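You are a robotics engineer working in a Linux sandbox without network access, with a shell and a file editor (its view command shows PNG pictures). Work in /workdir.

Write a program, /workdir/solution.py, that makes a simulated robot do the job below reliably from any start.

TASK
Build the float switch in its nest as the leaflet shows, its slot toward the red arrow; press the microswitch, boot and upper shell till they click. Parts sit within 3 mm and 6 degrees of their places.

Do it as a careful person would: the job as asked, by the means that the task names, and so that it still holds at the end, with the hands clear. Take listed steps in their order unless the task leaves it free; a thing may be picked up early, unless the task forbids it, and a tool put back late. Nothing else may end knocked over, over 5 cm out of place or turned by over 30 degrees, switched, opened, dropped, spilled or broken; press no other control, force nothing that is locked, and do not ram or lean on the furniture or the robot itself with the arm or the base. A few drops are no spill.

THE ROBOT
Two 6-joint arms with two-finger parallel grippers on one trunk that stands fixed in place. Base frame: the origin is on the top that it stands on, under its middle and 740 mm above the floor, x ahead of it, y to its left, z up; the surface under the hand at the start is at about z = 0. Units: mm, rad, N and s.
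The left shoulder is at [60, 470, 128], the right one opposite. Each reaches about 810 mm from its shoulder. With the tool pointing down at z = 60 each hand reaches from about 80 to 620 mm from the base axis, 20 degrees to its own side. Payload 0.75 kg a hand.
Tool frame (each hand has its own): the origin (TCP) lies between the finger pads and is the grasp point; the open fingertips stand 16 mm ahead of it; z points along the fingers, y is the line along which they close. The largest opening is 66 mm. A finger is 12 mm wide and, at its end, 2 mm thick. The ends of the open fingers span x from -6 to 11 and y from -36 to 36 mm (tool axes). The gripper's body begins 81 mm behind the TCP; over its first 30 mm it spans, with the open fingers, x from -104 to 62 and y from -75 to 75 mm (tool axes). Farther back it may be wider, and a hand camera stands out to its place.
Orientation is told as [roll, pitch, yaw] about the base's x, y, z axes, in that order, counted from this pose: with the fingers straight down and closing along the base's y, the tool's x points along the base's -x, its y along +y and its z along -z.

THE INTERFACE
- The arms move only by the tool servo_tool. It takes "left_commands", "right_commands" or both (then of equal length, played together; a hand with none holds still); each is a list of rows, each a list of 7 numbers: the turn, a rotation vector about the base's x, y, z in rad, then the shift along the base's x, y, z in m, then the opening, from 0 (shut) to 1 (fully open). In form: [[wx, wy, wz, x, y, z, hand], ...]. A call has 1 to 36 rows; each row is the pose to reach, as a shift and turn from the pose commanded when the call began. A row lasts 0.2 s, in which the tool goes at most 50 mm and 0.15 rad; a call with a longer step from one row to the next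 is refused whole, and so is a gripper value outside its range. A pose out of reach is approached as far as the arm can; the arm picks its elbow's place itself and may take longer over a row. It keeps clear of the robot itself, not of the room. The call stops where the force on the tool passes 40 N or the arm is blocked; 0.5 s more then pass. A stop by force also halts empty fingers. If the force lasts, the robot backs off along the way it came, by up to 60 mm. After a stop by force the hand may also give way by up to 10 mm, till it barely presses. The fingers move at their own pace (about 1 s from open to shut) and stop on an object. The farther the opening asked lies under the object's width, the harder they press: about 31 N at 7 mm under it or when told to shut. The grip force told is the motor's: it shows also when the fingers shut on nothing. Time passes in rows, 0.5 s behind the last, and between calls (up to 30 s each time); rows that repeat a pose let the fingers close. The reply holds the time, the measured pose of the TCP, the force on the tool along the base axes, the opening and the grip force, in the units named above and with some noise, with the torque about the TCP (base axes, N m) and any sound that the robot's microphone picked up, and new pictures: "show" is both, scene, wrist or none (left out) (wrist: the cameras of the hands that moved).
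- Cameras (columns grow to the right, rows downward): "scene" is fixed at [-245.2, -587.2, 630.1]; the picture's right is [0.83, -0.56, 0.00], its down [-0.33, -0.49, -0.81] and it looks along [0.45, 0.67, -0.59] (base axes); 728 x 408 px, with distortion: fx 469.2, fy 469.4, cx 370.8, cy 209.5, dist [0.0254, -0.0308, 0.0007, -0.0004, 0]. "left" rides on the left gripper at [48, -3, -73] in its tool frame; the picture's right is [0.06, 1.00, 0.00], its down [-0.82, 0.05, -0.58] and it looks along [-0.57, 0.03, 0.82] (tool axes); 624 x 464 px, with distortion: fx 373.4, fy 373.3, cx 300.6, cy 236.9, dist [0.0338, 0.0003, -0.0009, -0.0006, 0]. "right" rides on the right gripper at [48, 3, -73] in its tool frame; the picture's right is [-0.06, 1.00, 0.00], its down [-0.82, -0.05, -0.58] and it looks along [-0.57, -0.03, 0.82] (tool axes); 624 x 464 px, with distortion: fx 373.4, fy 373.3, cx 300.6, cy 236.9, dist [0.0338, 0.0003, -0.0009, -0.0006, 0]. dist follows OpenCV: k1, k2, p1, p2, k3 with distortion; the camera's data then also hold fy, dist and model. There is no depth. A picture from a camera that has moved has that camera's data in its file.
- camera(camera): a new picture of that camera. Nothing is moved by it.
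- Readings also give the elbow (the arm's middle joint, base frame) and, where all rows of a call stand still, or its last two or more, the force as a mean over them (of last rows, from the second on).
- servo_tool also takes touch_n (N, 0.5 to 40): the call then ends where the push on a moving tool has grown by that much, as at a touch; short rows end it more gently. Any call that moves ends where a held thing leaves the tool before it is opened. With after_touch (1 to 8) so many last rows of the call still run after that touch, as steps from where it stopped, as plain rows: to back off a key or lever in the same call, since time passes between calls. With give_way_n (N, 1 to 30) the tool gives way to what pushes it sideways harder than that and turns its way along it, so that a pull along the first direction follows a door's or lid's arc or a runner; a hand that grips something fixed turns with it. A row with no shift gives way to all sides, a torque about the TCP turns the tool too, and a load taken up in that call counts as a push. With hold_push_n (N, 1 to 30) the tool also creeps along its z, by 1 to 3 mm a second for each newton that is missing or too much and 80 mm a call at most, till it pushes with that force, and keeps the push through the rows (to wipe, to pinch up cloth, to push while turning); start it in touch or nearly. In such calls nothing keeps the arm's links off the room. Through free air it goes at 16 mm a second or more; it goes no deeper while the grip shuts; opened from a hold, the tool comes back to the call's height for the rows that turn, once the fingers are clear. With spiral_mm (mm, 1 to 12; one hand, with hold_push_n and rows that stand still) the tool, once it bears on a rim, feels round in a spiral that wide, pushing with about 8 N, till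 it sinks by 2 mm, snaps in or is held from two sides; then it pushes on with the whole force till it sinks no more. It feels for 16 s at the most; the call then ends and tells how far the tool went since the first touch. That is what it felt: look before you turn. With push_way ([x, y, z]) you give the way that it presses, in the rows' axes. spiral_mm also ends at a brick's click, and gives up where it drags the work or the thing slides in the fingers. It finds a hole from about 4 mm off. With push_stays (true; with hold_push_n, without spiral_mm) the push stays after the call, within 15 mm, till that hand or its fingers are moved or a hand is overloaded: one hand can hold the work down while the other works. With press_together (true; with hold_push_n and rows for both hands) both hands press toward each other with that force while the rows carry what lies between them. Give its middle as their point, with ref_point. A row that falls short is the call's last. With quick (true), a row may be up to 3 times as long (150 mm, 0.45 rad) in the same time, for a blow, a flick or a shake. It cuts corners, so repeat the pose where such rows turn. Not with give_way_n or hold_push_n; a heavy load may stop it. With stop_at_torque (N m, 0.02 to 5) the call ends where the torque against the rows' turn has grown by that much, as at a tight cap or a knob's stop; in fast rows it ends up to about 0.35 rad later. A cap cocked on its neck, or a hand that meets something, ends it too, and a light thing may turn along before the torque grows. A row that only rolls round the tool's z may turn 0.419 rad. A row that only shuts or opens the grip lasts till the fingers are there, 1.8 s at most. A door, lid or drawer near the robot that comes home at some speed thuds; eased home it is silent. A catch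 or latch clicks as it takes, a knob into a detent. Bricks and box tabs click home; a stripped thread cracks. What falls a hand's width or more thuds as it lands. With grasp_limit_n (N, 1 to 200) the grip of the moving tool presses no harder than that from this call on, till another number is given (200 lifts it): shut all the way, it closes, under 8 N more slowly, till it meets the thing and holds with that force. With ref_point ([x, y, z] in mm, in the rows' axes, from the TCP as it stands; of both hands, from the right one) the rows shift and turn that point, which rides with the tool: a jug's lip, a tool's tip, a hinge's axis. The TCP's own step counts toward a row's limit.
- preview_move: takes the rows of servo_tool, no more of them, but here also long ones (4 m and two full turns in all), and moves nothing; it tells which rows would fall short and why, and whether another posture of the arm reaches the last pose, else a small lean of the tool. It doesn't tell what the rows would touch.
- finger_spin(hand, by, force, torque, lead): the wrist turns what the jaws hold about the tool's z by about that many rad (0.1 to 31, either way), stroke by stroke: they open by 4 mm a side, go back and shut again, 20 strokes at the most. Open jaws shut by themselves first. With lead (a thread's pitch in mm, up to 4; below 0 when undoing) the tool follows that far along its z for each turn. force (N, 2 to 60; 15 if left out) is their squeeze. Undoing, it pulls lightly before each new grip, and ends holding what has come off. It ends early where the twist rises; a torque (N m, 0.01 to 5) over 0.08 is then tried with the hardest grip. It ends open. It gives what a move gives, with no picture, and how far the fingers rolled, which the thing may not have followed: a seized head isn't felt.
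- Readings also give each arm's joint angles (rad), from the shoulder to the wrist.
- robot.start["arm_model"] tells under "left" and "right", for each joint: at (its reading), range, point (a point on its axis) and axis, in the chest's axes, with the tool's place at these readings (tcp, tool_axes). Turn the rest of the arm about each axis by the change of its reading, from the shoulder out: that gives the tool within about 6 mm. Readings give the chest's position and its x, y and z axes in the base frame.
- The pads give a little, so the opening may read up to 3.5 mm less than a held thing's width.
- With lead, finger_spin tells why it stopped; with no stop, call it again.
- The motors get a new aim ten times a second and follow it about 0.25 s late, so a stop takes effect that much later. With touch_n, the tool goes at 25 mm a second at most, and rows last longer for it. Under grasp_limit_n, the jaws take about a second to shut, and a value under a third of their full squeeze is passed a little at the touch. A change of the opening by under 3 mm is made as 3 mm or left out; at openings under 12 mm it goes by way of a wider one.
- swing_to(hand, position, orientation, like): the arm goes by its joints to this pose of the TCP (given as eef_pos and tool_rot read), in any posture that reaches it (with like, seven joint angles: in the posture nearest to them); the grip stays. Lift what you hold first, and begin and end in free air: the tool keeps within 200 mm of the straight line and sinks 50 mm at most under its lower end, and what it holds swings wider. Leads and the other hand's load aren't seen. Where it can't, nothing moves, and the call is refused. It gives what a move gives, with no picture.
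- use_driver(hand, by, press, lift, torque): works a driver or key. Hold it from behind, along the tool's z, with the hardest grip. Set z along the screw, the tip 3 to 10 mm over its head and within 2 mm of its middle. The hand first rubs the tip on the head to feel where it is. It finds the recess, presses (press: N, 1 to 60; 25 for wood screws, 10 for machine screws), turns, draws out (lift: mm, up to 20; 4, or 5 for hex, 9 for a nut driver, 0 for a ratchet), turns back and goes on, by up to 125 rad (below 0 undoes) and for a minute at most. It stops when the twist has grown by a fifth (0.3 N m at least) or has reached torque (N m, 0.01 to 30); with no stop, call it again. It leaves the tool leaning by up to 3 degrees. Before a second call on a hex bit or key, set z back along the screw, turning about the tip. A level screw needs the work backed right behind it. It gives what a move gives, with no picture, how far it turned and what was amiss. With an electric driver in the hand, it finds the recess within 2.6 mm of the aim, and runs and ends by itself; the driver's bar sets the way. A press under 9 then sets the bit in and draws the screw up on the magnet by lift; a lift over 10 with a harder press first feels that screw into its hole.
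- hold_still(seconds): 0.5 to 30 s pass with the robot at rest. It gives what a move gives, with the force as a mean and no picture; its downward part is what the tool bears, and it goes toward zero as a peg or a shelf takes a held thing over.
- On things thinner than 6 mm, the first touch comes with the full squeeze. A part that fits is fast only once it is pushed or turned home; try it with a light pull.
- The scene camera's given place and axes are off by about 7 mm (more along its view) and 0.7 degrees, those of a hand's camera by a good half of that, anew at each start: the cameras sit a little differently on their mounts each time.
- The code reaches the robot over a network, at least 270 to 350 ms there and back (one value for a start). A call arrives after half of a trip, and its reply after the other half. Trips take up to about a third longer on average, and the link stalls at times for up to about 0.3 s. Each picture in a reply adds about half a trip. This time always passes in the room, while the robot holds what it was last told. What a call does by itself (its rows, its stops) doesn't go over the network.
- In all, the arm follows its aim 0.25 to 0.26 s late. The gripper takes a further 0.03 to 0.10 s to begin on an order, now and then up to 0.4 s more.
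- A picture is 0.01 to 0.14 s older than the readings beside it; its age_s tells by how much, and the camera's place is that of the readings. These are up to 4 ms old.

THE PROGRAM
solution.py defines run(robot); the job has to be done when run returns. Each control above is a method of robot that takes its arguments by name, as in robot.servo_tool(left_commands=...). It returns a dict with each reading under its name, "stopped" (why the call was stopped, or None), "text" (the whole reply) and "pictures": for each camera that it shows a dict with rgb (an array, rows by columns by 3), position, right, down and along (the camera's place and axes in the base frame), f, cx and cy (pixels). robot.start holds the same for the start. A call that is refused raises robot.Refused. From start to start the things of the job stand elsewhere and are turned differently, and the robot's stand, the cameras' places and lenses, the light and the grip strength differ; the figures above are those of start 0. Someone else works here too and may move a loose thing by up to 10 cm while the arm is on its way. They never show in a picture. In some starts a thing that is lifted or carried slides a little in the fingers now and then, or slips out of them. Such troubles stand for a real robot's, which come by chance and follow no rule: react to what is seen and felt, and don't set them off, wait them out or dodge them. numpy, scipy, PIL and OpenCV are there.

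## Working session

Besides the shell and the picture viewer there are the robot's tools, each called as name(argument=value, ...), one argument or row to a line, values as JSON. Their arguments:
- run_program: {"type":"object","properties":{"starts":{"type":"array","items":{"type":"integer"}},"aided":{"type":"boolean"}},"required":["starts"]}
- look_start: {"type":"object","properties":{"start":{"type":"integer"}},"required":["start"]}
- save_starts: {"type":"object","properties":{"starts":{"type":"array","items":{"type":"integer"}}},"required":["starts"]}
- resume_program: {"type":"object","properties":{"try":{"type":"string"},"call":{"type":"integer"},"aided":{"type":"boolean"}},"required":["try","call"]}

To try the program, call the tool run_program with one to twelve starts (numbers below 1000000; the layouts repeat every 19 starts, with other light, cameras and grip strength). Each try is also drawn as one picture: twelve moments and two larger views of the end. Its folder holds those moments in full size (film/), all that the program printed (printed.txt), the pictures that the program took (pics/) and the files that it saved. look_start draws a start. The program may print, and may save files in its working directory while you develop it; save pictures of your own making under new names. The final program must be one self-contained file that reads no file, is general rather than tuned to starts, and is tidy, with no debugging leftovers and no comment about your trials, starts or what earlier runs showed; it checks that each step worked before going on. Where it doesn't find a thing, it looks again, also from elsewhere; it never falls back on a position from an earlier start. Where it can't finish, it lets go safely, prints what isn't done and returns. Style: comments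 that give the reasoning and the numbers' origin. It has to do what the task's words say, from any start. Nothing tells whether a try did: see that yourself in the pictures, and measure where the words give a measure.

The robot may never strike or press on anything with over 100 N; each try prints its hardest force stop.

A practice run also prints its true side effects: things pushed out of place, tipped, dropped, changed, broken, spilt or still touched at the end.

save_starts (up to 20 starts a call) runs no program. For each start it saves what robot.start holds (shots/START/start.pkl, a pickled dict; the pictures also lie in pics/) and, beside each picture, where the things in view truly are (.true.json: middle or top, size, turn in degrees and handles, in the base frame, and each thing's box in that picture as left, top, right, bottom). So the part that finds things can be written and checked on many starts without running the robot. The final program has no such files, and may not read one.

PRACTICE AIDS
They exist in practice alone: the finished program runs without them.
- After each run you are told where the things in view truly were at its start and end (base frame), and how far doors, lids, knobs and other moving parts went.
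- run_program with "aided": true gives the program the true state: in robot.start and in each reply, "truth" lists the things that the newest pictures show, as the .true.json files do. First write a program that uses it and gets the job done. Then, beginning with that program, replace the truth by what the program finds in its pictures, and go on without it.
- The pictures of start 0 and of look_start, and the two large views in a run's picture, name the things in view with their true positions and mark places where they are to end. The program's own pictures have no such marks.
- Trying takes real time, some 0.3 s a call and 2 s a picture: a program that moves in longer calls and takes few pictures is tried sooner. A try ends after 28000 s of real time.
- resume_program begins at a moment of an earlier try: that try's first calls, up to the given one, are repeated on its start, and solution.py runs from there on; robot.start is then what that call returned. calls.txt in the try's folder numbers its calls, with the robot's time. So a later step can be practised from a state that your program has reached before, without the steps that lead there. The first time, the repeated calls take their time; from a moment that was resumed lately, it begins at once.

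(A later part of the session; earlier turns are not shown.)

```bash
cd /workdir && cat src/a_geo.py
```

```text
from functools import lru_cache
from itertools import product

import cv2
import numpy as np
from numpy.linalg import inv, norm
from scipy.linalg import cho_factor, cho_solve
from scipy.spatial import ConvexHull

UP = np.array([0.0, 0.0, 1.0])


class Trouble(Exception):
    """A step went wrong in a way that looking and trying again may mend."""


class GiveUp(Exception):
    """The job can't be finished."""


# ---------------------------------------------------------------- poses (4x4, mm)

def turn(w):
    return cv2.Rodrigues(np.array(w, float))[0]


def turn_of(R):
    return cv2.Rodrigues(np.array(R[:3, :3]))[0].ravel()


def pose(p=(0, 0, 0), R=np.eye(3)):
    T = np.eye(4)
    T[:3, :3], T[:3, 3] = R, p
    return T


def flat(x, y, z, yaw=0.0):
    return pose((x, y, z), turn(UP * yaw))


def apply(T, points):
    return np.asarray(points, float) @ T[:3, :3].T + T[:3, 3]


def nudged(T, step):
    """T turned about its own origin by step[:3] and shifted by step[3:], both in the outer axes."""
    return pose(T[:3, 3] + step[3:], turn(step[:3]) @ T[:3, :3])


def step_to(goal, T):
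    """The step for which nudged(T, step) is goal."""
    return np.concatenate([turn_of(goal[:3, :3] @ T[:3, :3].T), goal[:3, 3] - T[:3, 3]])


def raised(T, height):
    return pose(UP * height) @ T


def cross(a, b):
    return a[..., [1, 2, 0]] * b[..., [2, 0, 1]] - a[..., [2, 0, 1]] * b[..., [1, 2, 0]]


def squared_up(columns):
    u, _, vt = np.linalg.svd(np.transpose(columns))
    return u @ vt


def hull(points):
    """The planes round some points, as rows of outward normal and offset."""
    return np.unique(ConvexHull(points).equations.round(3), axis=0)


def apart(a, b, lever):
    """How far two poses differ in mm, a turn counted at this lever."""
    return norm(step_to(a, b) * ([lever] * 3 + [1] * 3))


def turned_doubt(T, doubts):
    """The covariance of a step that has these standard deviations along T's own axes."""
    axes = np.kron(np.eye(2), T[:3, :3]) * doubts
    return axes @ axes.T


def ramp(x, zero, one):
    return np.clip((x - zero) / (one - zero), 0, 1)


# ---------------------------------------------------------------- shapes

def rect(hx, hy, z, radius=0.0, corners=1, x=0.0, y=0.0):
    """A level rectangle by its half sizes, each corner rounded in so many points."""
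    return np.array([[x + sx * (hx - radius) + radius * np.cos(a), y + sy * (hy - radius) + radius * np.sin(a), z]
                     for k, (sx, sy) in enumerate(((1, 1), (-1, 1), (-1, -1), (1, -1)))
                     for a in np.linspace(0, np.pi / 2, corners) + k * np.pi / 2])


def circle(radius, z, corners=16, x=0.0, y=0.0):
    a = np.arange(corners) * 2 * np.pi / corners
    return np.c_[x + radius * np.cos(a), y + radius * np.sin(a), np.full(corners, z)]


def loft(colour, rings, capped=True):
    """The skin over a row of rings, as (colour, corners, faces). One ring gives a printed mark."""
    n, count = len(rings[0]), len(rings)
    faces = [[k * n + i, k * n + (i + 1) % n, (k + 1) * n + (i + 1) % n, (k + 1) * n + i]
             for k in range(count - 1) for i in range(n)]
    if capped:
        faces += [list(range((count - 1) * n, count * n))] + [list(range(n))[::-1]] * (count > 1)
    return colour, np.vstack(rings), faces


def block(colour, hx, hy, height, bevel=1.0):
    end, side = (hx - bevel, hy - bevel), (hx, hy)
    return loft(colour, [rect(*end, 0, 0.01, 2), rect(*side, bevel, bevel, 2),
                         rect(*side, height - bevel, bevel, 2), rect(*end, height, 0.01, 2)])


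def beam(colour, axis, start, end, profile):
    """A prism along x (axis 0) or y (axis 1) with a profile of (sideways, z) points."""
    ends = (start, end) if axis == 0 else (end, start)
    return loft(colour, [np.insert(np.array(profile, float), axis, at, axis=1) for at in ends])


def sphere(colour, radius, z):
    return loft(colour, [circle(radius * np.sin(a), z - radius * np.cos(a), 20) for a in np.linspace(0.15, np.pi - 0.15, 11)])


def arrow(tip, base, half_width, z):
    return loft('red', [np.array([[tip, 0, z], [base, half_width, z], [base, -half_width, z]])])


class Mesh:
    """Coloured faces, and points strung along the edges between them."""

    def __init__(self, solids, spacing=1.5):
        self.faces, self.colours, self.normals, edges, base = [], [], [], {}, 0
        for colour, corners, faces in solids:
            for face in faces:
                rim = corners[face] - corners[face[0]]
                normal = cross(rim, np.roll(rim, -1, 0)).sum(0)
                face = [base + i for i in face]
                self.faces.append(face)
                self.colours.append(colour)
                self.normals.append(normal / norm(normal))
                for a, b in zip(face, face[1:] + face[:1]):
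                    edges.setdefault((min(a, b), max(a, b)), []).append(self.normals[-1])
            base += len(corners)
        self.corners, self.normals = np.vstack([solid[1] for solid in solids]), np.array(self.normals)
        self.middles = np.array([self.corners[face].mean(0) for face in self.faces])
        self.triangles = np.array([[f[0], f[i], f[i + 1]] for f in self.faces for i in range(1, len(f) - 1)])
        rows = []
        for (a, b), sides in edges.items():
            span = self.corners[b] - self.corners[a]
            count = int(norm(span) / spacing + 0.6)
            # The facets of a rounded surface (under 33 degrees apart) show only in the outline.
            sharp = len(sides) == 1 or sides[0] @ sides[1] < np.cos(np.radians(33))
            rows += [[*(self.corners[a] + span * (i + 0.5) / count), *(span / norm(span)), *sides[0], *sides[-1], sharp]
                     for i in range(count)]
        self.points, self.ways, self.left, self.right, sharp = np.split(np.array(rows), [3, 6, 9, 12], axis=1)
        self.sharp = sharp[:, 0] > 0

    def skin(self, spacing):
        """Points all over the faces and edges, about spacing mm apart."""
        a, b, c = self.corners[self.triangles].transpose(1, 0, 2)
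        areas, random = norm(cross(b - a, c - a), axis=1) / 2, np.random.default_rng(0)
        pick = random.choice(len(areas), int(3 * areas.sum() / spacing ** 2), p=areas / areas.sum())
        inner = (random.dirichlet((1, 1, 1), len(pick))[:, :, None] * self.corners[self.triangles[pick]]).sum(1)
        points = np.vstack([self.corners, self.points, inner])
        return points[np.unique(np.round(points / spacing), axis=0, return_index=True)[1]]

    def front(self, T):
        """The triangles that face a camera in whose frame the mesh has the pose T."""
        triangles = apply(T, self.corners)[self.triangles]
        return triangles[np.linalg.det(triangles) < -1e-3]

    def edges_seen(self, T, screens=()):
        """Points and directions (own frame) of the edges that show, and whether each lies on an outline."""
        to_eye = inv(T)[:3, 3] - self.points
        left, right = (to_eye * self.left).sum(1) > 0, (to_eye * self.right).sum(1) > 0
        pick = np.flatnonzero((left != right) | (self.sharp & left))
        pick = pick[~hidden(apply(T, self.points[pick]), np.concatenate([self.front(T), *screens]))]
        return self.points[pick], self.ways[pick], (left != right)[pick]


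def hidden(points, triangles):
    """Which points lie more than 0.4 mm behind a triangle, seen from the origin."""
    to_shares = inv(triangles.transpose(0, 2, 1)).astype(np.float32)
    nearer = (points * (1 - 0.4 / norm(points, axis=1))[:, None]).astype(np.float32).T
    a, b, c = (to_shares[:, k] @ nearer for k in range(3))
    return ((np.minimum(np.minimum(a, b), c) > 1e-5) & (a + b + c > 1)).any(0)


# ---------------------------------------------------------------- the parts
# Sizes are in mm, from fitting these shapes to close-up pictures. Each part's origin is the
# middle of its underside; x points to the cable end. The nest's origin is the top of its plate.

def nest_shape():
    def frame(out, z):
        return rect(55.5 + out, 29.5 + out, z)
    solids = [loft('pale', [rect(83.4, 56.4, -8), rect(83.4, 56.4, 0)]),
              loft('dull', [frame(8, 0), frame(8, 5.5), frame(2, 5.5), frame(0, 3.6), frame(0, 0)], False),
              arrow(82, 65, 13.7, 0.05),
              loft('yellow', [circle(r, z, 20, -74.45) for r, z in ((9.6, 0), (9.6, 4.6), (5.4, 4.6), (5.4, 0))], False)]
    return solids + [loft(None, [circle(5.65, z, 6, x, y) for z in (0, 4.7)]) for x in (-74, 74) for y in (-46.95, 46.95)]


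def lower_shape():
    def rib(axis, start, end, at):
        return beam('yellow', axis, start, end, [(at - 1.32, 4.1), (at + 1.32, 4.1), (at + 1.32, 8.9), (at, 10.85), (at - 1.32, 8.9)])
    wall = ((2, 0), (0, 3.4), (0, 9), (3.4, 9), (3.4, 13.8), (4.64, 15), (6.67, 15), (6.67, 4.1))
    solids = [loft('yellow', [rect(55 - i, 29 - i, z, 7.1 - i if i < 5 else 3.85, 5) for i, z in wall]), arrow(4, -16, 9, 4.15)]
    solids += [rib(1, -22.3, 22.3, x) for x in (-27.72, 14.75, 30.22)]
    return solids + [rib(0, start, end, side * y) for side in (1, -1)
                     for start, end, y in ((-48.3, -27.72, 19.75), (-27.72, 30.22, 15.73), (30.22, 48.3, 11.74))]


def cage_shape():
    tub = loft('pale', [rect(18.7, 13.2, 0, 0.01, 2), rect(19.5, 14, 0.8, 0.8, 2), rect(19.5, 14, 17, 0.8, 2),
                        rect(16, 11.9, 17, 0.01, 2), rect(16, 11.9, 3.5, 0.01, 2)])
    end = [(16, 17), (19.5, 17), (19.5, 22), (17.5, 22), (16, 20.5)]
    return [tub] + [beam('pale', 1, -14, 14, [(side * x, z) for x, z in end][::side]) for side in (1, -1)]


def switch_shape():
    terminals = [loft('brass', [rect(0.4, 2.5, z, x=-2.25, y=y) for z in (20, 25)]) for y in (-9.2, 0, 9.2)]
    return [block('dull', 6, 14, 20), loft('red', [rect(1.5, 3, z, x=3) for z in (20, 22)])] + terminals


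def boot_shape():
    def spindle(colour, profile):
        return loft(colour, [circle(r, x)[:, [2, 0, 1]] + [0, 0, 13] for r, x in profile])
    return [block('blue', 8, 10, 22), spindle('blue', [(6, 8), (6, 18), (4.3, 28.6)]), spindle('dull', [(3, 28.6), (3, 34.8)])]


def upper_shape():
    fillet = [(6.9 - 6.9 * np.cos(a), 24.1 + 6.9 * np.sin(a)) for a in np.linspace(0, np.pi / 2, 5)]
    return [loft('yellow', [rect(55 - i, 29 - i, z, max(7.3 - i, 1), 5) for i, z in [(0, 0)] + fillet]),
            loft('blue', [rect(31, 15, 31.05, 6, 5, x=-6)]), arrow(44, 31, 9, 31.05)]


def finger_shape(opening, back=-23.0):
    """Both fingers in the tool's frame: wedges that widen evenly from the tip to z = back."""
    tip, widening = np.array([-1.6, 8.4, -0.1, 1.45]), np.array([-14.6, 7.5, 4.1, 19.25]) / 39.8

    def section(z, side):
        x0, x1, y0, y1 = tip + widening * (TIP[2] - z)
        return np.array([[x, side * (y + opening / 2), z] for x, y in ((x1, y1), (x0, y1), (x0, y0), (x1, y0))])[::side]
    return [loft(None, [section(back, side), section(TIP[2], side)]) for side in (1, -1)]


TIP = np.array([3.4, 0.0, 16.8])  # the middle of the fingertips in the tool's frame
HALF_TURN = pose(R=turn(UP * np.pi))


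class Part:
    def __init__(self, name, solids, size, colour, grip=0.0, place=np.eye(4), alike=False, clicks=False):
        self.name, self.mesh, self.colour = name, Mesh(solids, 1.0 if size[0] < 50 else 2.0), colour
        self.size = np.array(size, float)  # of the body, without cable or terminals
        self.grip = grip                   # height of the fingertips on it: just clear of what it is set into
        self.place = place                 # in the lower shell's frame, and that one's in the nest's
        self.alike = alike                 # the same after half a turn
        self.clicks = clicks
        self.look = self.mesh              # what its colours are matched with
        self.middle = UP * size[2] / 2
        self.reach = norm(self.mesh.corners[:, :2], axis=1).max()
        self.skin, self.hull = self.mesh.skin(max(2.5, self.reach / 25)), hull(self.mesh.corners)


FLOOR = 4.1     # of the lower shell, over its underside
NEST_TOP = 8.0  # of the nest's plate, over the table
NEST = Part('nest', nest_shape(), (167, 113, 0), 'red')
LOWER = Part('lower shell', lower_shape(), (110, 58, 15), 'yellow', 5.8)
WEIGHT = Part('weight', [block('steel', 9, 18, 24)], (18, 36, 24), 'steel', 13.5, flat(-38.5, 0, FLOOR), alike=True)
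CAGE = Part('cage', cage_shape(), (39, 28, 22), 'pale', 9.5, flat(-6.5, 0, FLOOR), alike=True)
BALL = Part('ball', [sphere('glint', 9.55, 9.5)], (19, 19, 19), 'glint', 6.5, flat(-6.5, 0, FLOOR + 3.5), alike=True)
SWITCH = Part('microswitch', switch_shape(), (12, 28, 20), 'dull', 9.5, flat(22.5, 0, FLOOR, np.pi), clicks=True)
BOOT = Part('boot', boot_shape(), (16, 20, 22), 'blue', 10.5, flat(40, 0, FLOOR), clicks=True)
UPPER = Part('upper shell', upper_shape(), (110, 58, 31), 'blue', 11.0, flat(0, 0, 9), clicks=True)
ORDER = [LOWER, WEIGHT, CAGE, BALL, SWITCH, BOOT, UPPER]  # the leaflet's
# The ball's rim mirrors what it lies on and so hardly shows; the half of its picture that mirrors the room does.
BALL.look = Mesh([loft(None, [circle(10, 8)]), sphere('glint', 6.6, 13)])
# The leaflet's origin is the middle of its front foot; it leans away along x. Its place is found only
# to about 15 mm, so the hand keeps clear of a larger one.
LEAFLET = Part('leaflet', [beam('pale', 1, -210, 210, [(0, 0), (193, 0), (193, 265)])], (193, 420, 265), 'pale')
LEAFLET.skin = LEAFLET.skin * [1, 1.1, 1] - ramp(LEAFLET.skin[:, 2:], 0, 50) * [20, 0, 0]
```

```bash
cd /workdir && cat src/b_pic.py
```

```text
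# ---------------------------------------------------------------- pictures

class Picture:
    """One hand-camera picture: its lens, its colours, and where the fingers cover it."""

    def __init__(self, data):
        self.focal, self.centre = np.array([data['f'], data.get('fy', data['f'])]), np.array([data['cx'], data['cy']])
        self.lens = np.array(data.get('dist', np.zeros(5)), float)
        self.rgb = np.asarray(data['rgb'])
        self.size = np.array(self.rgb.shape[1::-1])
        self.covered = np.zeros(self.rgb.shape[:2], np.uint8)

    def project(self, points):
        k1, k2, p1, p2, k3 = self.lens
        x, y = (points[..., k] / np.maximum(points[..., 2], 1) for k in (0, 1))
        r2 = np.minimum(x * x + y * y, 2)
        scale = 1 + r2 * (k1 + r2 * (k2 + r2 * k3))
        return np.stack([x * scale + 2 * p1 * x * y + p2 * (r2 + 2 * x * x),
                         y * scale + 2 * p2 * x * y + p1 * (r2 + 2 * y * y)], -1) * self.focal + self.centre

    def paint(self, mask, mesh, T, margin):
        """Add a mesh's silhouette, widened by margin pixels, to a mask."""
        shape = np.zeros_like(mask)
        for triangle in self.project(mesh.front(T)):
            cv2.fillConvexPoly(shape, np.round(triangle).astype(np.int32), 1)
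        mask |= cv2.dilate(shape, np.ones((2 * margin + 1,) * 2))

    def usable(self, pixels, mask=None):
        inside = ((pixels > 2) & (pixels < self.size - 3)).all(-1)
        u, v = np.moveaxis(np.clip(np.round(pixels), 0, self.size - 1).astype(int), -1, 0)
        return inside & ((self.covered if mask is None else mask)[v, u] == 0)

    @lru_cache(2)
    def lab(self):
        return cv2.cvtColor(cv2.GaussianBlur(self.rgb.astype(np.float32) / 255, (0, 0), 0.7), cv2.COLOR_RGB2Lab)

    def tones(self):
        """Greenness, warmth and brightness as log ratios, to which light and colour cast only add."""
        red, green, blue = cv2.split(np.log(cv2.GaussianBlur(self.rgb.astype(np.float32), (0, 0), 0.9) + 8))
        return np.dstack([green - (red + blue) / 2, red - blue, (red + green + blue) / 3])

    def table_tone(self):
        tones = self.tones()[::3, ::3].reshape(-1, 3)
        green = tones[(tones[:, 0] > 0.1) & (abs(tones[:, 1]) < 0.35) & (tones[:, 2] > 4.2)]
        return np.median(green, 0) if len(green) > 0.1 * len(tones) else None

    def colours(self, table_tone):
        """How far (0 to 1) each pixel has each colour. Against the table, grey things are 0.2 less
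        green, the boot is 0.8 colder, brass 0.9 warmer, and the hand's shadow up to 0.6 darker."""
        green, warm, bright = cv2.split(self.tones() - table_tone)
        greenish, black = ramp(green, -0.13, -0.07), ramp(bright, -0.5, -0.8) * ramp(abs(warm), 0.6, 0.4)
        grey, hot = (1 - greenish) * ramp(abs(warm - 0.1), 0.45, 0.3), ramp(warm, 0.35, 0.55)
        red = hot * ramp(green, -0.25, -0.4)
        # The ball mirrors the room: it has contrast in all directions, where an edge has it in one.
        across, down = (cv2.Sobel(bright, -1, *order) / 8 for order in ((1, 0), (0, 1)))
        xx, xy, yy = (cv2.GaussianBlur(square, (0, 0), 3) for square in (across ** 2, across * down, down ** 2))
        busy = np.sqrt(np.maximum((xx + yy) / 2 - np.hypot((xx - yy) / 2, xy), 0)) * np.maximum(grey, black)
        return dict(busy=busy, glint=np.minimum(np.maximum(grey, black), ramp(busy, 0.008, 0.02)),
                     table=greenish * ramp(abs(warm), 0.35, 0.2) * ramp(bright, -0.9, -0.7), grey=grey, steel=grey,
                    black=black, pale=grey * (1 - black), dull=np.maximum(grey, black), blue=ramp(warm, -0.25, -0.45),
                    red=red, yellow=hot - red, brass=np.maximum(hot - red, grey * ramp(bright, 0, 0.2)))


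def sample(image, pixels):
    pixels = pixels.astype(np.float32)
    return cv2.remap(image, pixels[..., 0], pixels[..., 1], cv2.INTER_LINEAR, borderMode=cv2.BORDER_REPLICATE)


class EdgeFit:
    """Fits a mesh's pose in the camera's frame to the edges in a picture."""

    def __init__(self, picture, mesh, T, screens=(), mask=None):
        self.picture, self.T = picture, T
        points, ways, outline = mesh.edges_seen(T, screens)
        keep = picture.usable(picture.project(apply(T, points)), mask) & (apply(T, points)[:, 2] > 15)
        self.points, self.ways, self.outline = points[keep], ways[keep], outline[keep]
        self.share = keep.sum() / max(len(mesh.edges_seen(T)[0]), 1)
        self.score = 0.0

    def profiles(self, reach):
        """The contrast across each edge point, in half-pixel steps out to reach pixels."""
        points = apply(self.T, self.points)
        pixels = self.picture.project(points)
        along = self.picture.project(points + 0.2 * self.ways @ self.T[:3, :3].T) - pixels
        along /= norm(along, axis=1, keepdims=True) + 1e-9
        across = along[:, ::-1] * [-1, 1]
        steps = np.arange(-2 * reach - 1, 2 * reach + 2) / 2
        line = pixels[:, None] + steps[:, None] * across[:, None]
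        tones = sum(sample(self.picture.lab(), line + k * along[:, None]) for k in (-1.3, 0, 1.3)) / 3
        return points, across, norm(tones[:, 2:] - tones[:, :-2], axis=2)

    def slide(self, reach):
        """Try every shift in the picture up to reach pixels and take the one that puts most edges on
        contrast. That keeps the fine fit from settling on a neighbouring, parallel edge."""
        span = int(1.5 * reach) + 2
        points, across, contrast = self.profiles(span)
        shifts = np.mgrid[-reach:reach + 1, -reach:reach + 1].reshape(2, -1).T
        shifts = shifts[norm(shifts, axis=1) <= reach]
        # The root counts a faint edge nearly as much as a glaring one.
        gain = np.take_along_axis(np.sqrt(np.minimum(contrast, 12)), np.round(2 * (across @ shifts.T + span)).astype(int), 1)
        best = shifts[np.argmax(gain.mean(0) * (1 - 0.08 * (norm(shifts, axis=1) / reach) ** 2))]
        self.T = nudged(self.T, np.r_[0, 0, 0, best / self.picture.focal * points[:, 2].mean(), 0])

    def refine(self, prior, doubt, widths=(3, 2, 1.5, 1, 1)):
        """Robust Gauss-Newton steps toward the nearest edges, held to the prior pose by the
        covariance doubt. Leaves what the edges alone tell in .weight and .pull."""
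        stiffness = inv(doubt)
        for width in widths:
            reach = int(2.5 * width) + 2
            points, across, contrast = self.profiles(reach)
            before, here, after = contrast[:, :-2], contrast[:, 1:-1], contrast[:, 2:]
            steps = np.arange(1 - 2 * reach, 2 * reach) / 2
            appeal = ((here >= after) & (here > before) & (here > 1.2)) * np.sqrt(here) * np.exp(-steps ** 2 / (2 * width ** 2))
            best = np.arange(len(points)), appeal.argmax(1)
            offset = steps[best[1]] + 0.25 * (before - after)[best] / np.minimum((before - 2 * here + after)[best], -1e-6)
            trust = (appeal[best] > 0) * np.minimum(here[best] / 5, 1)
            offset *= trust > 0
            slope = across * self.picture.focal / points[:, 2:]
            slope = np.c_[slope, -(slope * points[:, :2]).sum(1) / points[:, 2]]
            J, rest = np.c_[cross(points - self.T[:3, 3], slope), slope], offset
            for _ in range(4):
                # Points on one edge err together, so each counts as if it were 1.5 pixels unsure.
                weights = trust / (1 + (rest / (0.6 * width)) ** 2) / max(1.5, width) ** 2
                self.weight, pull = (J.T * weights) @ J, J.T @ (weights * offset)
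                step = np.linalg.solve(self.weight + stiffness, pull + stiffness @ step_to(prior, self.T))
                rest = offset - J @ step
            self.T, self.pull = nudged(self.T, step), pull - self.weight @ step
        self.score = float((trust * np.exp(-rest ** 2 / 2)).mean())
        return self

    def settle(self, loose, doubt, prior=None):
        """Slide and refine from a pose that may be loose mm off; the score stays 0 if too little shows."""
        if len(self.points) > 15 and self.share > 0.15:
            reach = int(loose * self.picture.focal[0] / self.T[2, 3])
            if reach > 1:
                self.slide(min(reach, 45))
            self.refine(self.T if prior is None else prior, doubt, (6, 4, 3, 2, 2, 1.5, 1, 1)[0 if loose > 6 else 1 if loose > 2.5 else 2:])
        return self


def rested(part, T):
    """The pose nearest to T in which a part lies flat on the table."""
    up = T[:3, np.argmax(abs(T[2, :3]))]
    up = up * np.sign(up[2])
    axis = cross(up, UP)
    R = turn(axis / np.sinc(np.arcsin(norm(axis)) / np.pi)) @ T[:3, :3]
    x, y, _ = apply(T, part.middle) - R @ part.middle
    return pose((x, y, -(part.mesh.corners @ R[2]).min()), R)


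def resting_poses(part, tumbled):
    """The ways a part may lie, with its middle over the origin. Only the microswitch is laid out on its side."""
    turns = [(0, 0), (0, 1), (0, -1), (1, 0), (-1, 0), (2, 0)]
    turns = turns[:1] if part in (NEST, LOWER, UPPER, BALL) else turns if tumbled else turns[1:2] if part is SWITCH else turns[:1]
    turns = [turn(np.array([*quarters, 0]) * np.pi / 2) for quarters in turns]
    return [np.eye(4) if R[2, 2] > 0.9 else rested(part, pose(-R @ part.middle, R)) for R in turns]


def stencil(part, T, eye, level, grain, radius):
    """What a part at T looks like from eye, cast onto a level plane: weights for each colour and
    for a ring round it, in a square of 2 * radius + 1 cells. Small marks get the root of their share."""
    mesh = part.look
    corners, middles = apply(T, mesh.corners), apply(T, mesh.middles)
    cast = eye[:2] + (corners[:, :2] - eye[:2]) * (eye[2] - level) / (eye[2] - corners[:, 2:])
    cells = np.round((cast / grain + radius) * 8).astype(np.int32)
    normals = mesh.normals @ T[:3, :3].T
    labels, names = np.zeros((2 * radius + 1,) * 2, np.uint8), [None]
    for k in np.argsort(middles[:, 2]):
        if normals[k] @ (eye - middles[k]) > 0:
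            # Upright steel faces mirror the table, so only the top tells anything.
            colour = None if mesh.colours[k] == 'steel' and normals[k, 2] < 0.9 else mesh.colours[k]
            names += [colour] * (colour not in names)
            cv2.fillConvexPoly(labels, cells[mesh.faces[k]], 1 + names.index(colour), cv2.LINE_8, 3)
    layers = {name: labels == 1 + k for k, name in enumerate(names) if name}
    away = cv2.distanceTransform((labels == 0).astype(np.uint8), cv2.DIST_L2, 3)
    layers['ring'] = (away > 1.2) & (away < 4)
    layers = {name: layer for name, layer in layers.items() if layer.sum() > 3}
    total = sum(np.sqrt(layer.sum()) for layer in layers.values())
    return {name: (layer / np.sqrt(layer.sum()) / total).astype(np.float32) for name, layer in layers.items()}


def search(picture, colours, camera, part, rests, mask, where, floor=0.0):
    """Poses (best first, with a score from -1 to 1) at which a part's colours match the picture.
    The picture is laid flat onto the table in tiles, each compared with the part at every turn."""
    level, grain = floor + max(part.size[2], 16) / 2, max(part.reach / 26, camera[2, 3] / 350, 0.6)
    tile = max(50, 2.5 * part.reach)
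    eye, to_camera = camera[:3, 3], inv(camera)

    def seen_at(x, y):
        points = apply(to_camera, np.stack([x, y, np.full_like(x, level)], -1))
        pixels = picture.project(points)
        return pixels, picture.usable(pixels, mask) & (points[..., 2] > 20)
    x, y = np.mgrid[-60:520:3.0, -460:460:3.0]
    pixels, usable = seen_at(x, y)
    hits = usable & where(x, y) & (sample(colours[part.colour], pixels) > 0.6)
    tiles, counts = np.unique(np.round(np.c_[x[hits], y[hits]] / tile), axis=0, return_counts=True)
    radius, found = int((part.reach * 1.1 + part.size[2] * 0.5) / grain) + 5, []
    half = radius + int((tile / 2 + part.reach * (0.9 if part is NEST else 0.4)) / grain)
    for middle in tiles[counts > 2] * tile:
        y, x = np.mgrid[-half:half + 1, -half:half + 1] * grain + middle[::-1, None, None]
        pixels, usable = seen_at(x, y)
        names = {*part.mesh.colours, 'table'} - {None}
        votes = {name: (2 * sample(colours[name], pixels) - 1) * usable for name in names}
        votes['ring'] = votes['table'] if floor == 0 else -votes[part.colour]
        yaws = [0] if part is BALL else np.arange(0, np.pi if part is WEIGHT else 2 * np.pi, np.pi / 18)
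        for rest in rests:
            for yaw in yaws:
                T = flat(0, 0, floor, yaw) @ rest
                layers = stencil(part, T, eye - [*middle, 0], level, grain, radius)
                fit = sum(cv2.matchTemplate(votes[name], layer, cv2.TM_CCORR) for name, layer in layers.items())
                _, score, _, (column, row) = cv2.minMaxLoc(fit)
                at = x[row + radius, column + radius], y[row + radius, column + radius]
                found += [(score, flat(*at, 0) @ T)] * bool(where(*at))
    return sorted(found, key=lambda entry: -entry[0])
```

```bash
cd /workdir && cat src/c_arm.py src/d_scene.py
```

```text
# ---------------------------------------------------------------- the arms

JOINTS = [0, 1, 3, 4, 5, 6]  # the third of the seven readings is no joint
DOWN = np.diag([-1.0, 1.0, -1.0])  # the tool's axes at roll = pitch = yaw = 0
FULL_OPENING = 66.0
# preview_move finds the robot's body in the way outside these angles of the first joint, less 0.02.
SWIVEL = (-1.0, 1.325)
# Measured in free moves and by pressing on the table. For each joint: the angle (rad) by which it sags
# and by which friction holds it back, each as a constant and per lever (see Arm.levers); its stiffness (N mm per rad).
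SAG = np.array([[0, 2.4, 0, 1.4, 0, 0], [0, -15.9, -6.5, -21, 0, 0]]) / 1000
FRICTION = np.array([[2.7, 4.2, 7.0, 2.6, 3.6, 2.7], [0, 9.1, 0, 0, 0, 0]]) / 1000
STIFFNESS = np.array([200, 185, 480, 37, 74, 37]) * 1000.0


def tool_turn(yaw=0.0, lean=(0.0, 0.0)):
    """The tool's axes, pointing down, turned by yaw and then leant about the base's x and y."""
    return turn([*lean, 0]) @ turn(UP * yaw) @ DOWN


def eased(steps):
    """Shares of a move up to 1 that start and end gently, none larger than 1 / steps."""
    count = int(1.6 * steps) + 1
    shares = np.arange(1, count + 1) / count
    return shares - 0.1 * np.sin(2 * np.pi * shares)


class Arm:
    """One arm. q are the motors' angles; the true angles differ by errors that Scene estimates."""

    # Joint offsets (rad), the camera's turn (rad) and shift (mm) on its mount, and each joint's
    # flex under the hand's weight (rad per 300 mm of lever): how large they may be.
    DOUBT = np.array([0.04] * 6 + [0.006] * 3 + [3.5] * 3 + [0.001] + [0.02] * 4 + [0.001])

    def __init__(self, robot, side):
        self.robot, self.side, self.sign = robot, side, 1 if side == 'left' else -1
        start, model = robot.start, robot.start['arm_model'][side]
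        chest = pose(start['chest position'], squared_up(start['chest axes']))
        self.home = np.array(model['at'])[JOINTS]
        self.limits = np.array(model['range'])[JOINTS] + [0.1, -0.1]
        self.limits[0] = SWIVEL
        self.limits[3, :], self.limits[4, 0] = (-1.5, 1.5), 0.3  # clear of the wrist's singular, straight posture
        self.limits[2, 0] = 0.5  # and of the stretched one, where the elbow loses its say
        self.pivots = apply(chest, np.array(model['point'])[JOINTS])
        self.axes = np.array([chest[:3, :3] @ axis / norm(axis) for axis in np.array(model['axis'])[JOINTS]])
        self.home_tool = chest @ pose(model['tcp'], squared_up(model['tool_axes']))
        self.errors, self.slop = np.zeros(len(self.DOUBT)), np.zeros(6)
        # For each joint: command - angle = constant + sag * lever + friction * direction, learnt as it goes.
        self.lag = np.c_[SAG.T, np.ones(6)]
        self.lag_doubt = np.array([np.diag([0.003, 0.002, 0.12]) ** 2] * 6)
        self.command, self.aimed_opening, self.table_tone, self.load = None, FULL_OPENING, None, None
        self.read(start)
        camera = start['pictures'][side]
        self.mount = inv(self.chain(self.q)[0]) @ pose(camera['position'], squared_up([camera[k] for k in ('right', 'down', 'along')]))

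    def chain(self, angles):
        """The tool's pose, and each joint's axis and pivot, at these angles."""
        R, p, axes, pivots = np.eye(3), np.zeros(3), np.empty((6, 3)), np.empty((6, 3))
        for k, change in enumerate(angles - self.home):
            axes[k], pivots[k] = R @ self.axes[k], R @ self.pivots[k] + p
            R = R @ turn(self.axes[k] * change)
            p = pivots[k] - R @ self.pivots[k]
        return pose(p, R) @ self.home_tool, axes, pivots

    def levers(self, angles):
        """The lever that the hand's weight has on each joint, in units of 300 mm."""
        T, axes, pivots = self.chain(angles)
        return -cross(axes, apply(T, [-20, 0, -110]) - pivots)[:, 2] / 300

    def inverse(self, T, angles):
        """Newton's method from angles to the ones that give the pose T; None if there are none."""
        for _ in range(25):
            now, axes, pivots = self.chain(angles)
            change = np.linalg.solve(np.c_[axes, cross(axes, now[:3, 3] - pivots)].T, step_to(T, now))
            angles = angles + change * min(1, 0.4 / max(abs(change).max(), 1e-9))
            if abs(change).max() < 1e-4:
                return angles
        return None

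    def true_angles(self, q):
        return q + self.errors[:6] + self.errors[12:] * self.levers(q + self.errors[:6])

    def tool(self, q=None):
        """Where the tool truly is, or would be at the motor angles q."""
        return self.chain(self.true_angles(self.q if q is None else q) + self.slop)[0]

    def camera_mount(self):
        return nudged(self.mount, self.errors[6:12])

    def solve(self, T, near=None, spare=0.0):
        """Motor angles that truly put the tool at T, or None where it can't get to with spare rad in hand."""
        if near is None:
            wrist = apply(T, [0, 0, -200]) - self.pivots[1]
            swivel = np.arctan2(-self.sign * wrist[1], wrist[0])
            if norm(wrist) > 610 or swivel > SWIVEL[1] + 0.15:
                return None
            near = np.r_[swivel, 0.3, 1.6, 0, 1.2, 0]
            near[5] = turn_of(self.chain(near)[0][:3, :3].T @ T[:3, :3])[2] * np.sign(self.axes[5] @ self.home_tool[:3, 2])
        angles = self.inverse(T, near)
        if angles is None:
            return None
        q = angles - self.slop - self.errors[:6] - self.errors[12:] * self.levers(angles)
        return q if ((q > self.limits[:, 0] + spare) & (q < self.limits[:, 1] - spare)).all() else None

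    def read(self, reply):
        roll, pitch, yaw = reply[self.side + '_tool_rot']
        self.read_pose = pose(reply[self.side + '_eef_pos'], turn([0, 0, yaw]) @ turn([0, pitch, 0]) @ turn([roll, 0, 0]) @ DOWN)
        # The pose is told more finely than the angles are.
        self.q = self.inverse(self.read_pose, np.array(reply[self.side + '_joint angles'])[JOINTS])
        self.reply, self.opening = reply, reply[self.side + '_opening']

    def swing(self, q):
        """Go by swing_to. It is the one move that leaves the commanded pose known, which rows count from."""
        T = self.chain(q + self.sag(q))[0]
        R = T[:3, :3] @ DOWN
        angles = np.arctan2(R[2, 1], R[2, 2]), -np.arcsin(R[2, 0]), np.arctan2(R[1, 0], R[0, 0])
        self.read(self.robot.swing_to(hand=self.side, position=T[:3, 3].tolist(), orientation=list(map(float, angles)),
                                      like=np.insert(q, 2, 0).tolist()))
        self.command = q + self.sag(q)

    def sag(self, q):
        return self.lag[:, 0] + self.lag[:, 1] * self.levers(q)

    def friction(self, q):
        return FRICTION[0] + FRICTION[1] * abs(self.levers(q))

    def send(self, commands, look=False, **options):
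        """Play joint commands as rows, split so that none is too long. Returns all that the replies said."""
        rows = [self.command]
        for goal in commands:
            start, step = rows[-1], step_to(self.chain(goal)[0], self.chain(rows[-1])[0])
            count = int(max(norm(step[:3]) / 0.14, norm(step[3:]) / 45)) + 1
            rows += [start + (goal - start) * (k + 1) / count for k in range(count)]
        said = ''
        for first in range(1, len(rows), 36):
            batch, origin = rows[first:first + 36], self.chain(self.command)[0]
            steps = [step_to(self.chain(row)[0], origin) / [1, 1, 1, 1000, 1000, 1000] for row in batch]
            options[self.side + '_commands'] = [[*map(float, step), float(self.aimed_opening) / FULL_OPENING] for step in steps]
            show = 'wrist' if look and first + 36 >= len(rows) else 'none'
            self.read(self.robot.servo_tool(show=show, **options))
            self.command, said = batch[-1], said + self.reply['text']
            if self.reply['stopped'] or 'out of reach' in self.reply['text']:
                # The commanded pose has become the measured one, to within the arm's sag.
                self.command = self.q
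                self.lag_doubt[:, 0, 0] += 0.005 ** 2
                raise Trouble(f"the {self.side} arm stopped short: {self.reply['stopped'] or 'out of reach'}")
        return said

    def lead(self, q, ways):
        """The command that drags each joint to q against its friction, coming this way."""
        return q + self.sag(q) + self.lag[:, 2] * self.friction(q) * ways

    def follow(self, path, look=False, free=True):
        """Take the motors through a list of angles. At the end the command goes back to the middle
        of the band in which friction holds each joint, so that it rests."""
        steps = np.diff(np.vstack([self.q, *path]), axis=0)
        ways = np.sign(steps) * (abs(steps).sum(0) > 0.0006)
        commands = [self.lead(q, way) for q, way in zip(path, ways)]
        said = self.send(commands + [commands[-1]] * 2 + [self.lead(path[-1], 0)], look)
        if free:
            self.learn(path[-1], ways[-1], abs(steps).sum(0).max())
        return said

    def learn(self, goal, ways, distance):
        """One Kalman step per joint on how far it fell short."""
        for k, (lever, way, friction) in enumerate(zip(self.levers(goal), ways, self.friction(goal))):
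            doubt, slope = self.lag_doubt[k], np.array([1, lever, way * friction])
            doubt[0, 0] += 0.0005 ** 2 + (0.003 * min(distance, 1)) ** 2
            gain = doubt @ slope / (slope @ doubt @ slope + 0.002 ** 2) * abs(way)
            self.lag[k] += gain * np.clip(goal[k] - self.q[k], -0.02, 0.02)
            doubt -= np.outer(gain, slope @ doubt)

    def line(self, goal, stride, start=None):
        """Angles along the straight line from the angles start to the pose goal, about stride mm apart."""
        path = [self.q if start is None else start]
        origin = self.tool(path[0])
        step = step_to(goal, origin)
        for share in eased(max(norm(step[3:]) / stride, norm(step[:3]) / 0.1)):
            path.append(self.solve(nudged(origin, step * share), path[-1] + self.errors[:6], -0.012))
            if path[-1] is None:
                raise Trouble(f'the {self.side} arm has no straight way there')
        return path[1:]

    def go(self, goal, stride=15.0, look=False, free=True):
        return self.follow(self.line(goal, stride), look, free)

    def push(self, q, force):
        """How far beyond the angles q the soft joints must be commanded for the fingertips to press down with force N."""
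        T, axes, pivots = self.chain(self.true_angles(q))
        return -cross(axes, apply(T, TIP) - pivots)[:, 2] * force / STIFFNESS

    def jaws(self, opening, look=False):
        self.aimed_opening = float(np.clip(opening, 0, FULL_OPENING))
        return self.send([self.command] * 2, look)


# ---------------------------------------------------------------- what the cameras have seen

class View:
    """A hand camera's picture with the motor angles it was taken at."""

    def __init__(self, arm):
        self.arm, self.q, self.slop, self.settled = arm, arm.q, np.zeros(6), False
        self.picture = Picture(arm.reply['pictures'][arm.side])
        self.opening = max(arm.opening, 0)
        tone = self.picture.table_tone()
        self.table_tone = arm.table_tone = arm.table_tone if tone is None else tone
        self.screens = []  # what the hand holds
        self.cover()

    def chain(self):
        return self.arm.chain(self.arm.true_angles(self.q) + self.slop)

    def camera(self):
        return self.chain()[0] @ self.arm.camera_mount()

    def cover(self):
        """Mark what the fingers and their slides hide."""
        self.picture.covered[:] = 0
        T = inv(self.arm.camera_mount())
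        self.picture.paint(self.picture.covered, Mesh(finger_shape(self.opening, -55), 30), T, 4)
        slides = [loft(None, [rect(18, 45, z, x=-7, y=side * (50 + self.opening / 2)) for z in (-55, -27)]) for side in (1, -1)]
        self.picture.paint(self.picture.covered, Mesh(slides, 30), T, 4)

    @lru_cache(2)
    def colours(self):
        return self.picture.colours(self.table_tone)


class Thing:
    """A part for as long as it stays in one place."""

    def __init__(self, part, T, doubt=(0.002, 0.002, 1, 50, 50, 0.1)):
        self.part, self.pose, self.guess, self.doubt = part, T, T, np.array(doubt, float)


class Scene:
    """Finds by least squares, from all sightings together, where the things are and how each arm's
    readings and camera mount are off. The readings alone put the hand some degrees and mm wrong."""

    SLOP = 0.0012  # rad per joint and picture that this model leaves unexplained; the encoders step by 0.0015

    def __init__(self, arms):
        self.arms, self.sightings = arms, []
        self.lasting = None  # so many first sightings stay; of the others, the latest 50

    def add(self, view, thing, fit):
        """Keep an edge fit of a thing (None: of the view's own fingers)."""
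        doubt = inv(fit.weight + np.diag([0.3] * 3 + [30] * 3) ** 2 / np.array([0.3] * 3 + [30] * 3) ** 4)
        offset = doubt @ fit.pull
        # Blur and bevels make a thing look some 0.3 mm too large or small, which reads as distance.
        size = np.ptp(fit.points, axis=0).max()
        ray = np.r_[0, 0, 0, fit.T[:3, 3] * 0.4 / size]
        doubt = doubt + np.outer(ray, ray) + np.diag([0.3 / size] * 3 + [0.08] * 3) ** 2
        self.sightings.append((view, thing, fit.T, offset, np.linalg.cholesky(inv(doubt)).T))

    def solve(self, rounds=2):
        if self.lasting:
            del self.sightings[self.lasting:-50]
        views = list(dict.fromkeys(s[0] for s in self.sightings))
        things = list(dict.fromkeys(s[1] for s in self.sightings if s[1]))
        members = [*self.arms, *things, *views]
        doubts = [Arm.DOUBT] * len(self.arms) + [t.doubt for t in things] + [np.full(6, self.SLOP)] * len(views)
        ends = np.cumsum([len(d) for d in doubts])
        slots = {m: np.arange(end - len(d), end) for m, d, end in zip(members, doubts, ends)}
        stiffness = np.concatenate(doubts) ** -2.0
        for _ in range(rounds):
            H = np.diag(stiffness)
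            pull = -stiffness * np.concatenate([a.errors for a in self.arms] + [step_to(t.pose, t.guess) for t in things]
                                               + [v.slop for v in views])
            chains = {view: (*view.chain(), view.arm.levers(view.q + view.arm.errors[:6])) for view in views}
            for view, thing, seen, offset, whiten in self.sightings:
                tool, axes, pivots, levers = chains[view]
                camera, target = tool @ view.arm.camera_mount(), thing.pose if thing else tool
                rest = whiten @ (offset - step_to(inv(camera) @ target, seen))
                own, origin = tool[:3, :3].T, target[:3, 3]
                joints = -np.c_[axes, cross(axes, origin - pivots)].T * bool(thing)
                mount = -np.block([[own, cross(own, origin - camera[:3, 3])], [np.zeros((3, 3)), own]]).T
                J, at = [joints, mount, joints * levers, joints], [slots[view.arm], slots[view]]
                if thing:
                    J, at = J + [np.eye(6)], at + [slots[thing]]
                J, at = whiten @ np.kron(np.eye(2), camera[:3, :3].T) @ np.hstack(J), np.concatenate(at)
                # A sighting that disagrees with the others by far loses its say, but not before the first rounds are over.
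                weight = 1 / (1 + rest @ rest / 50) if view.settled else 1
                H[np.ix_(at, at)] += weight * J.T @ J
                pull[at] += weight * J.T @ rest
            step = cho_solve(cho_factor(H), pull)
            for arm in self.arms:
                arm.errors = arm.errors + step[slots[arm]]
            for thing in things:
                thing.pose = nudged(thing.pose, step[slots[thing]])
            for view in views:
                view.slop, view.settled = view.slop + step[slots[view]], True

    def sight_fingers(self, view):
        """The fingers' outline ties the camera to the tool. Its mount may be 8 mm off: 35 pixels."""
        T = inv(view.arm.camera_mount())
        fit = EdgeFit(view.picture, Mesh(finger_shape(view.opening, -10), 0.7), T, mask=0 * view.picture.covered)
        keep = fit.outline & (fit.points[:, 2] > -8)
        fit.points, fit.ways = fit.points[keep], fit.ways[keep]
        fit.slide(45)
        fit.refine(fit.T, np.diag([0.01] * 3 + [3, 3, 5]) ** 2, (8, 6, 4, 3, 2, 1.5, 1, 1))
        if fit.score > 0.6:
            self.add(view, None, fit)
        return fit
```

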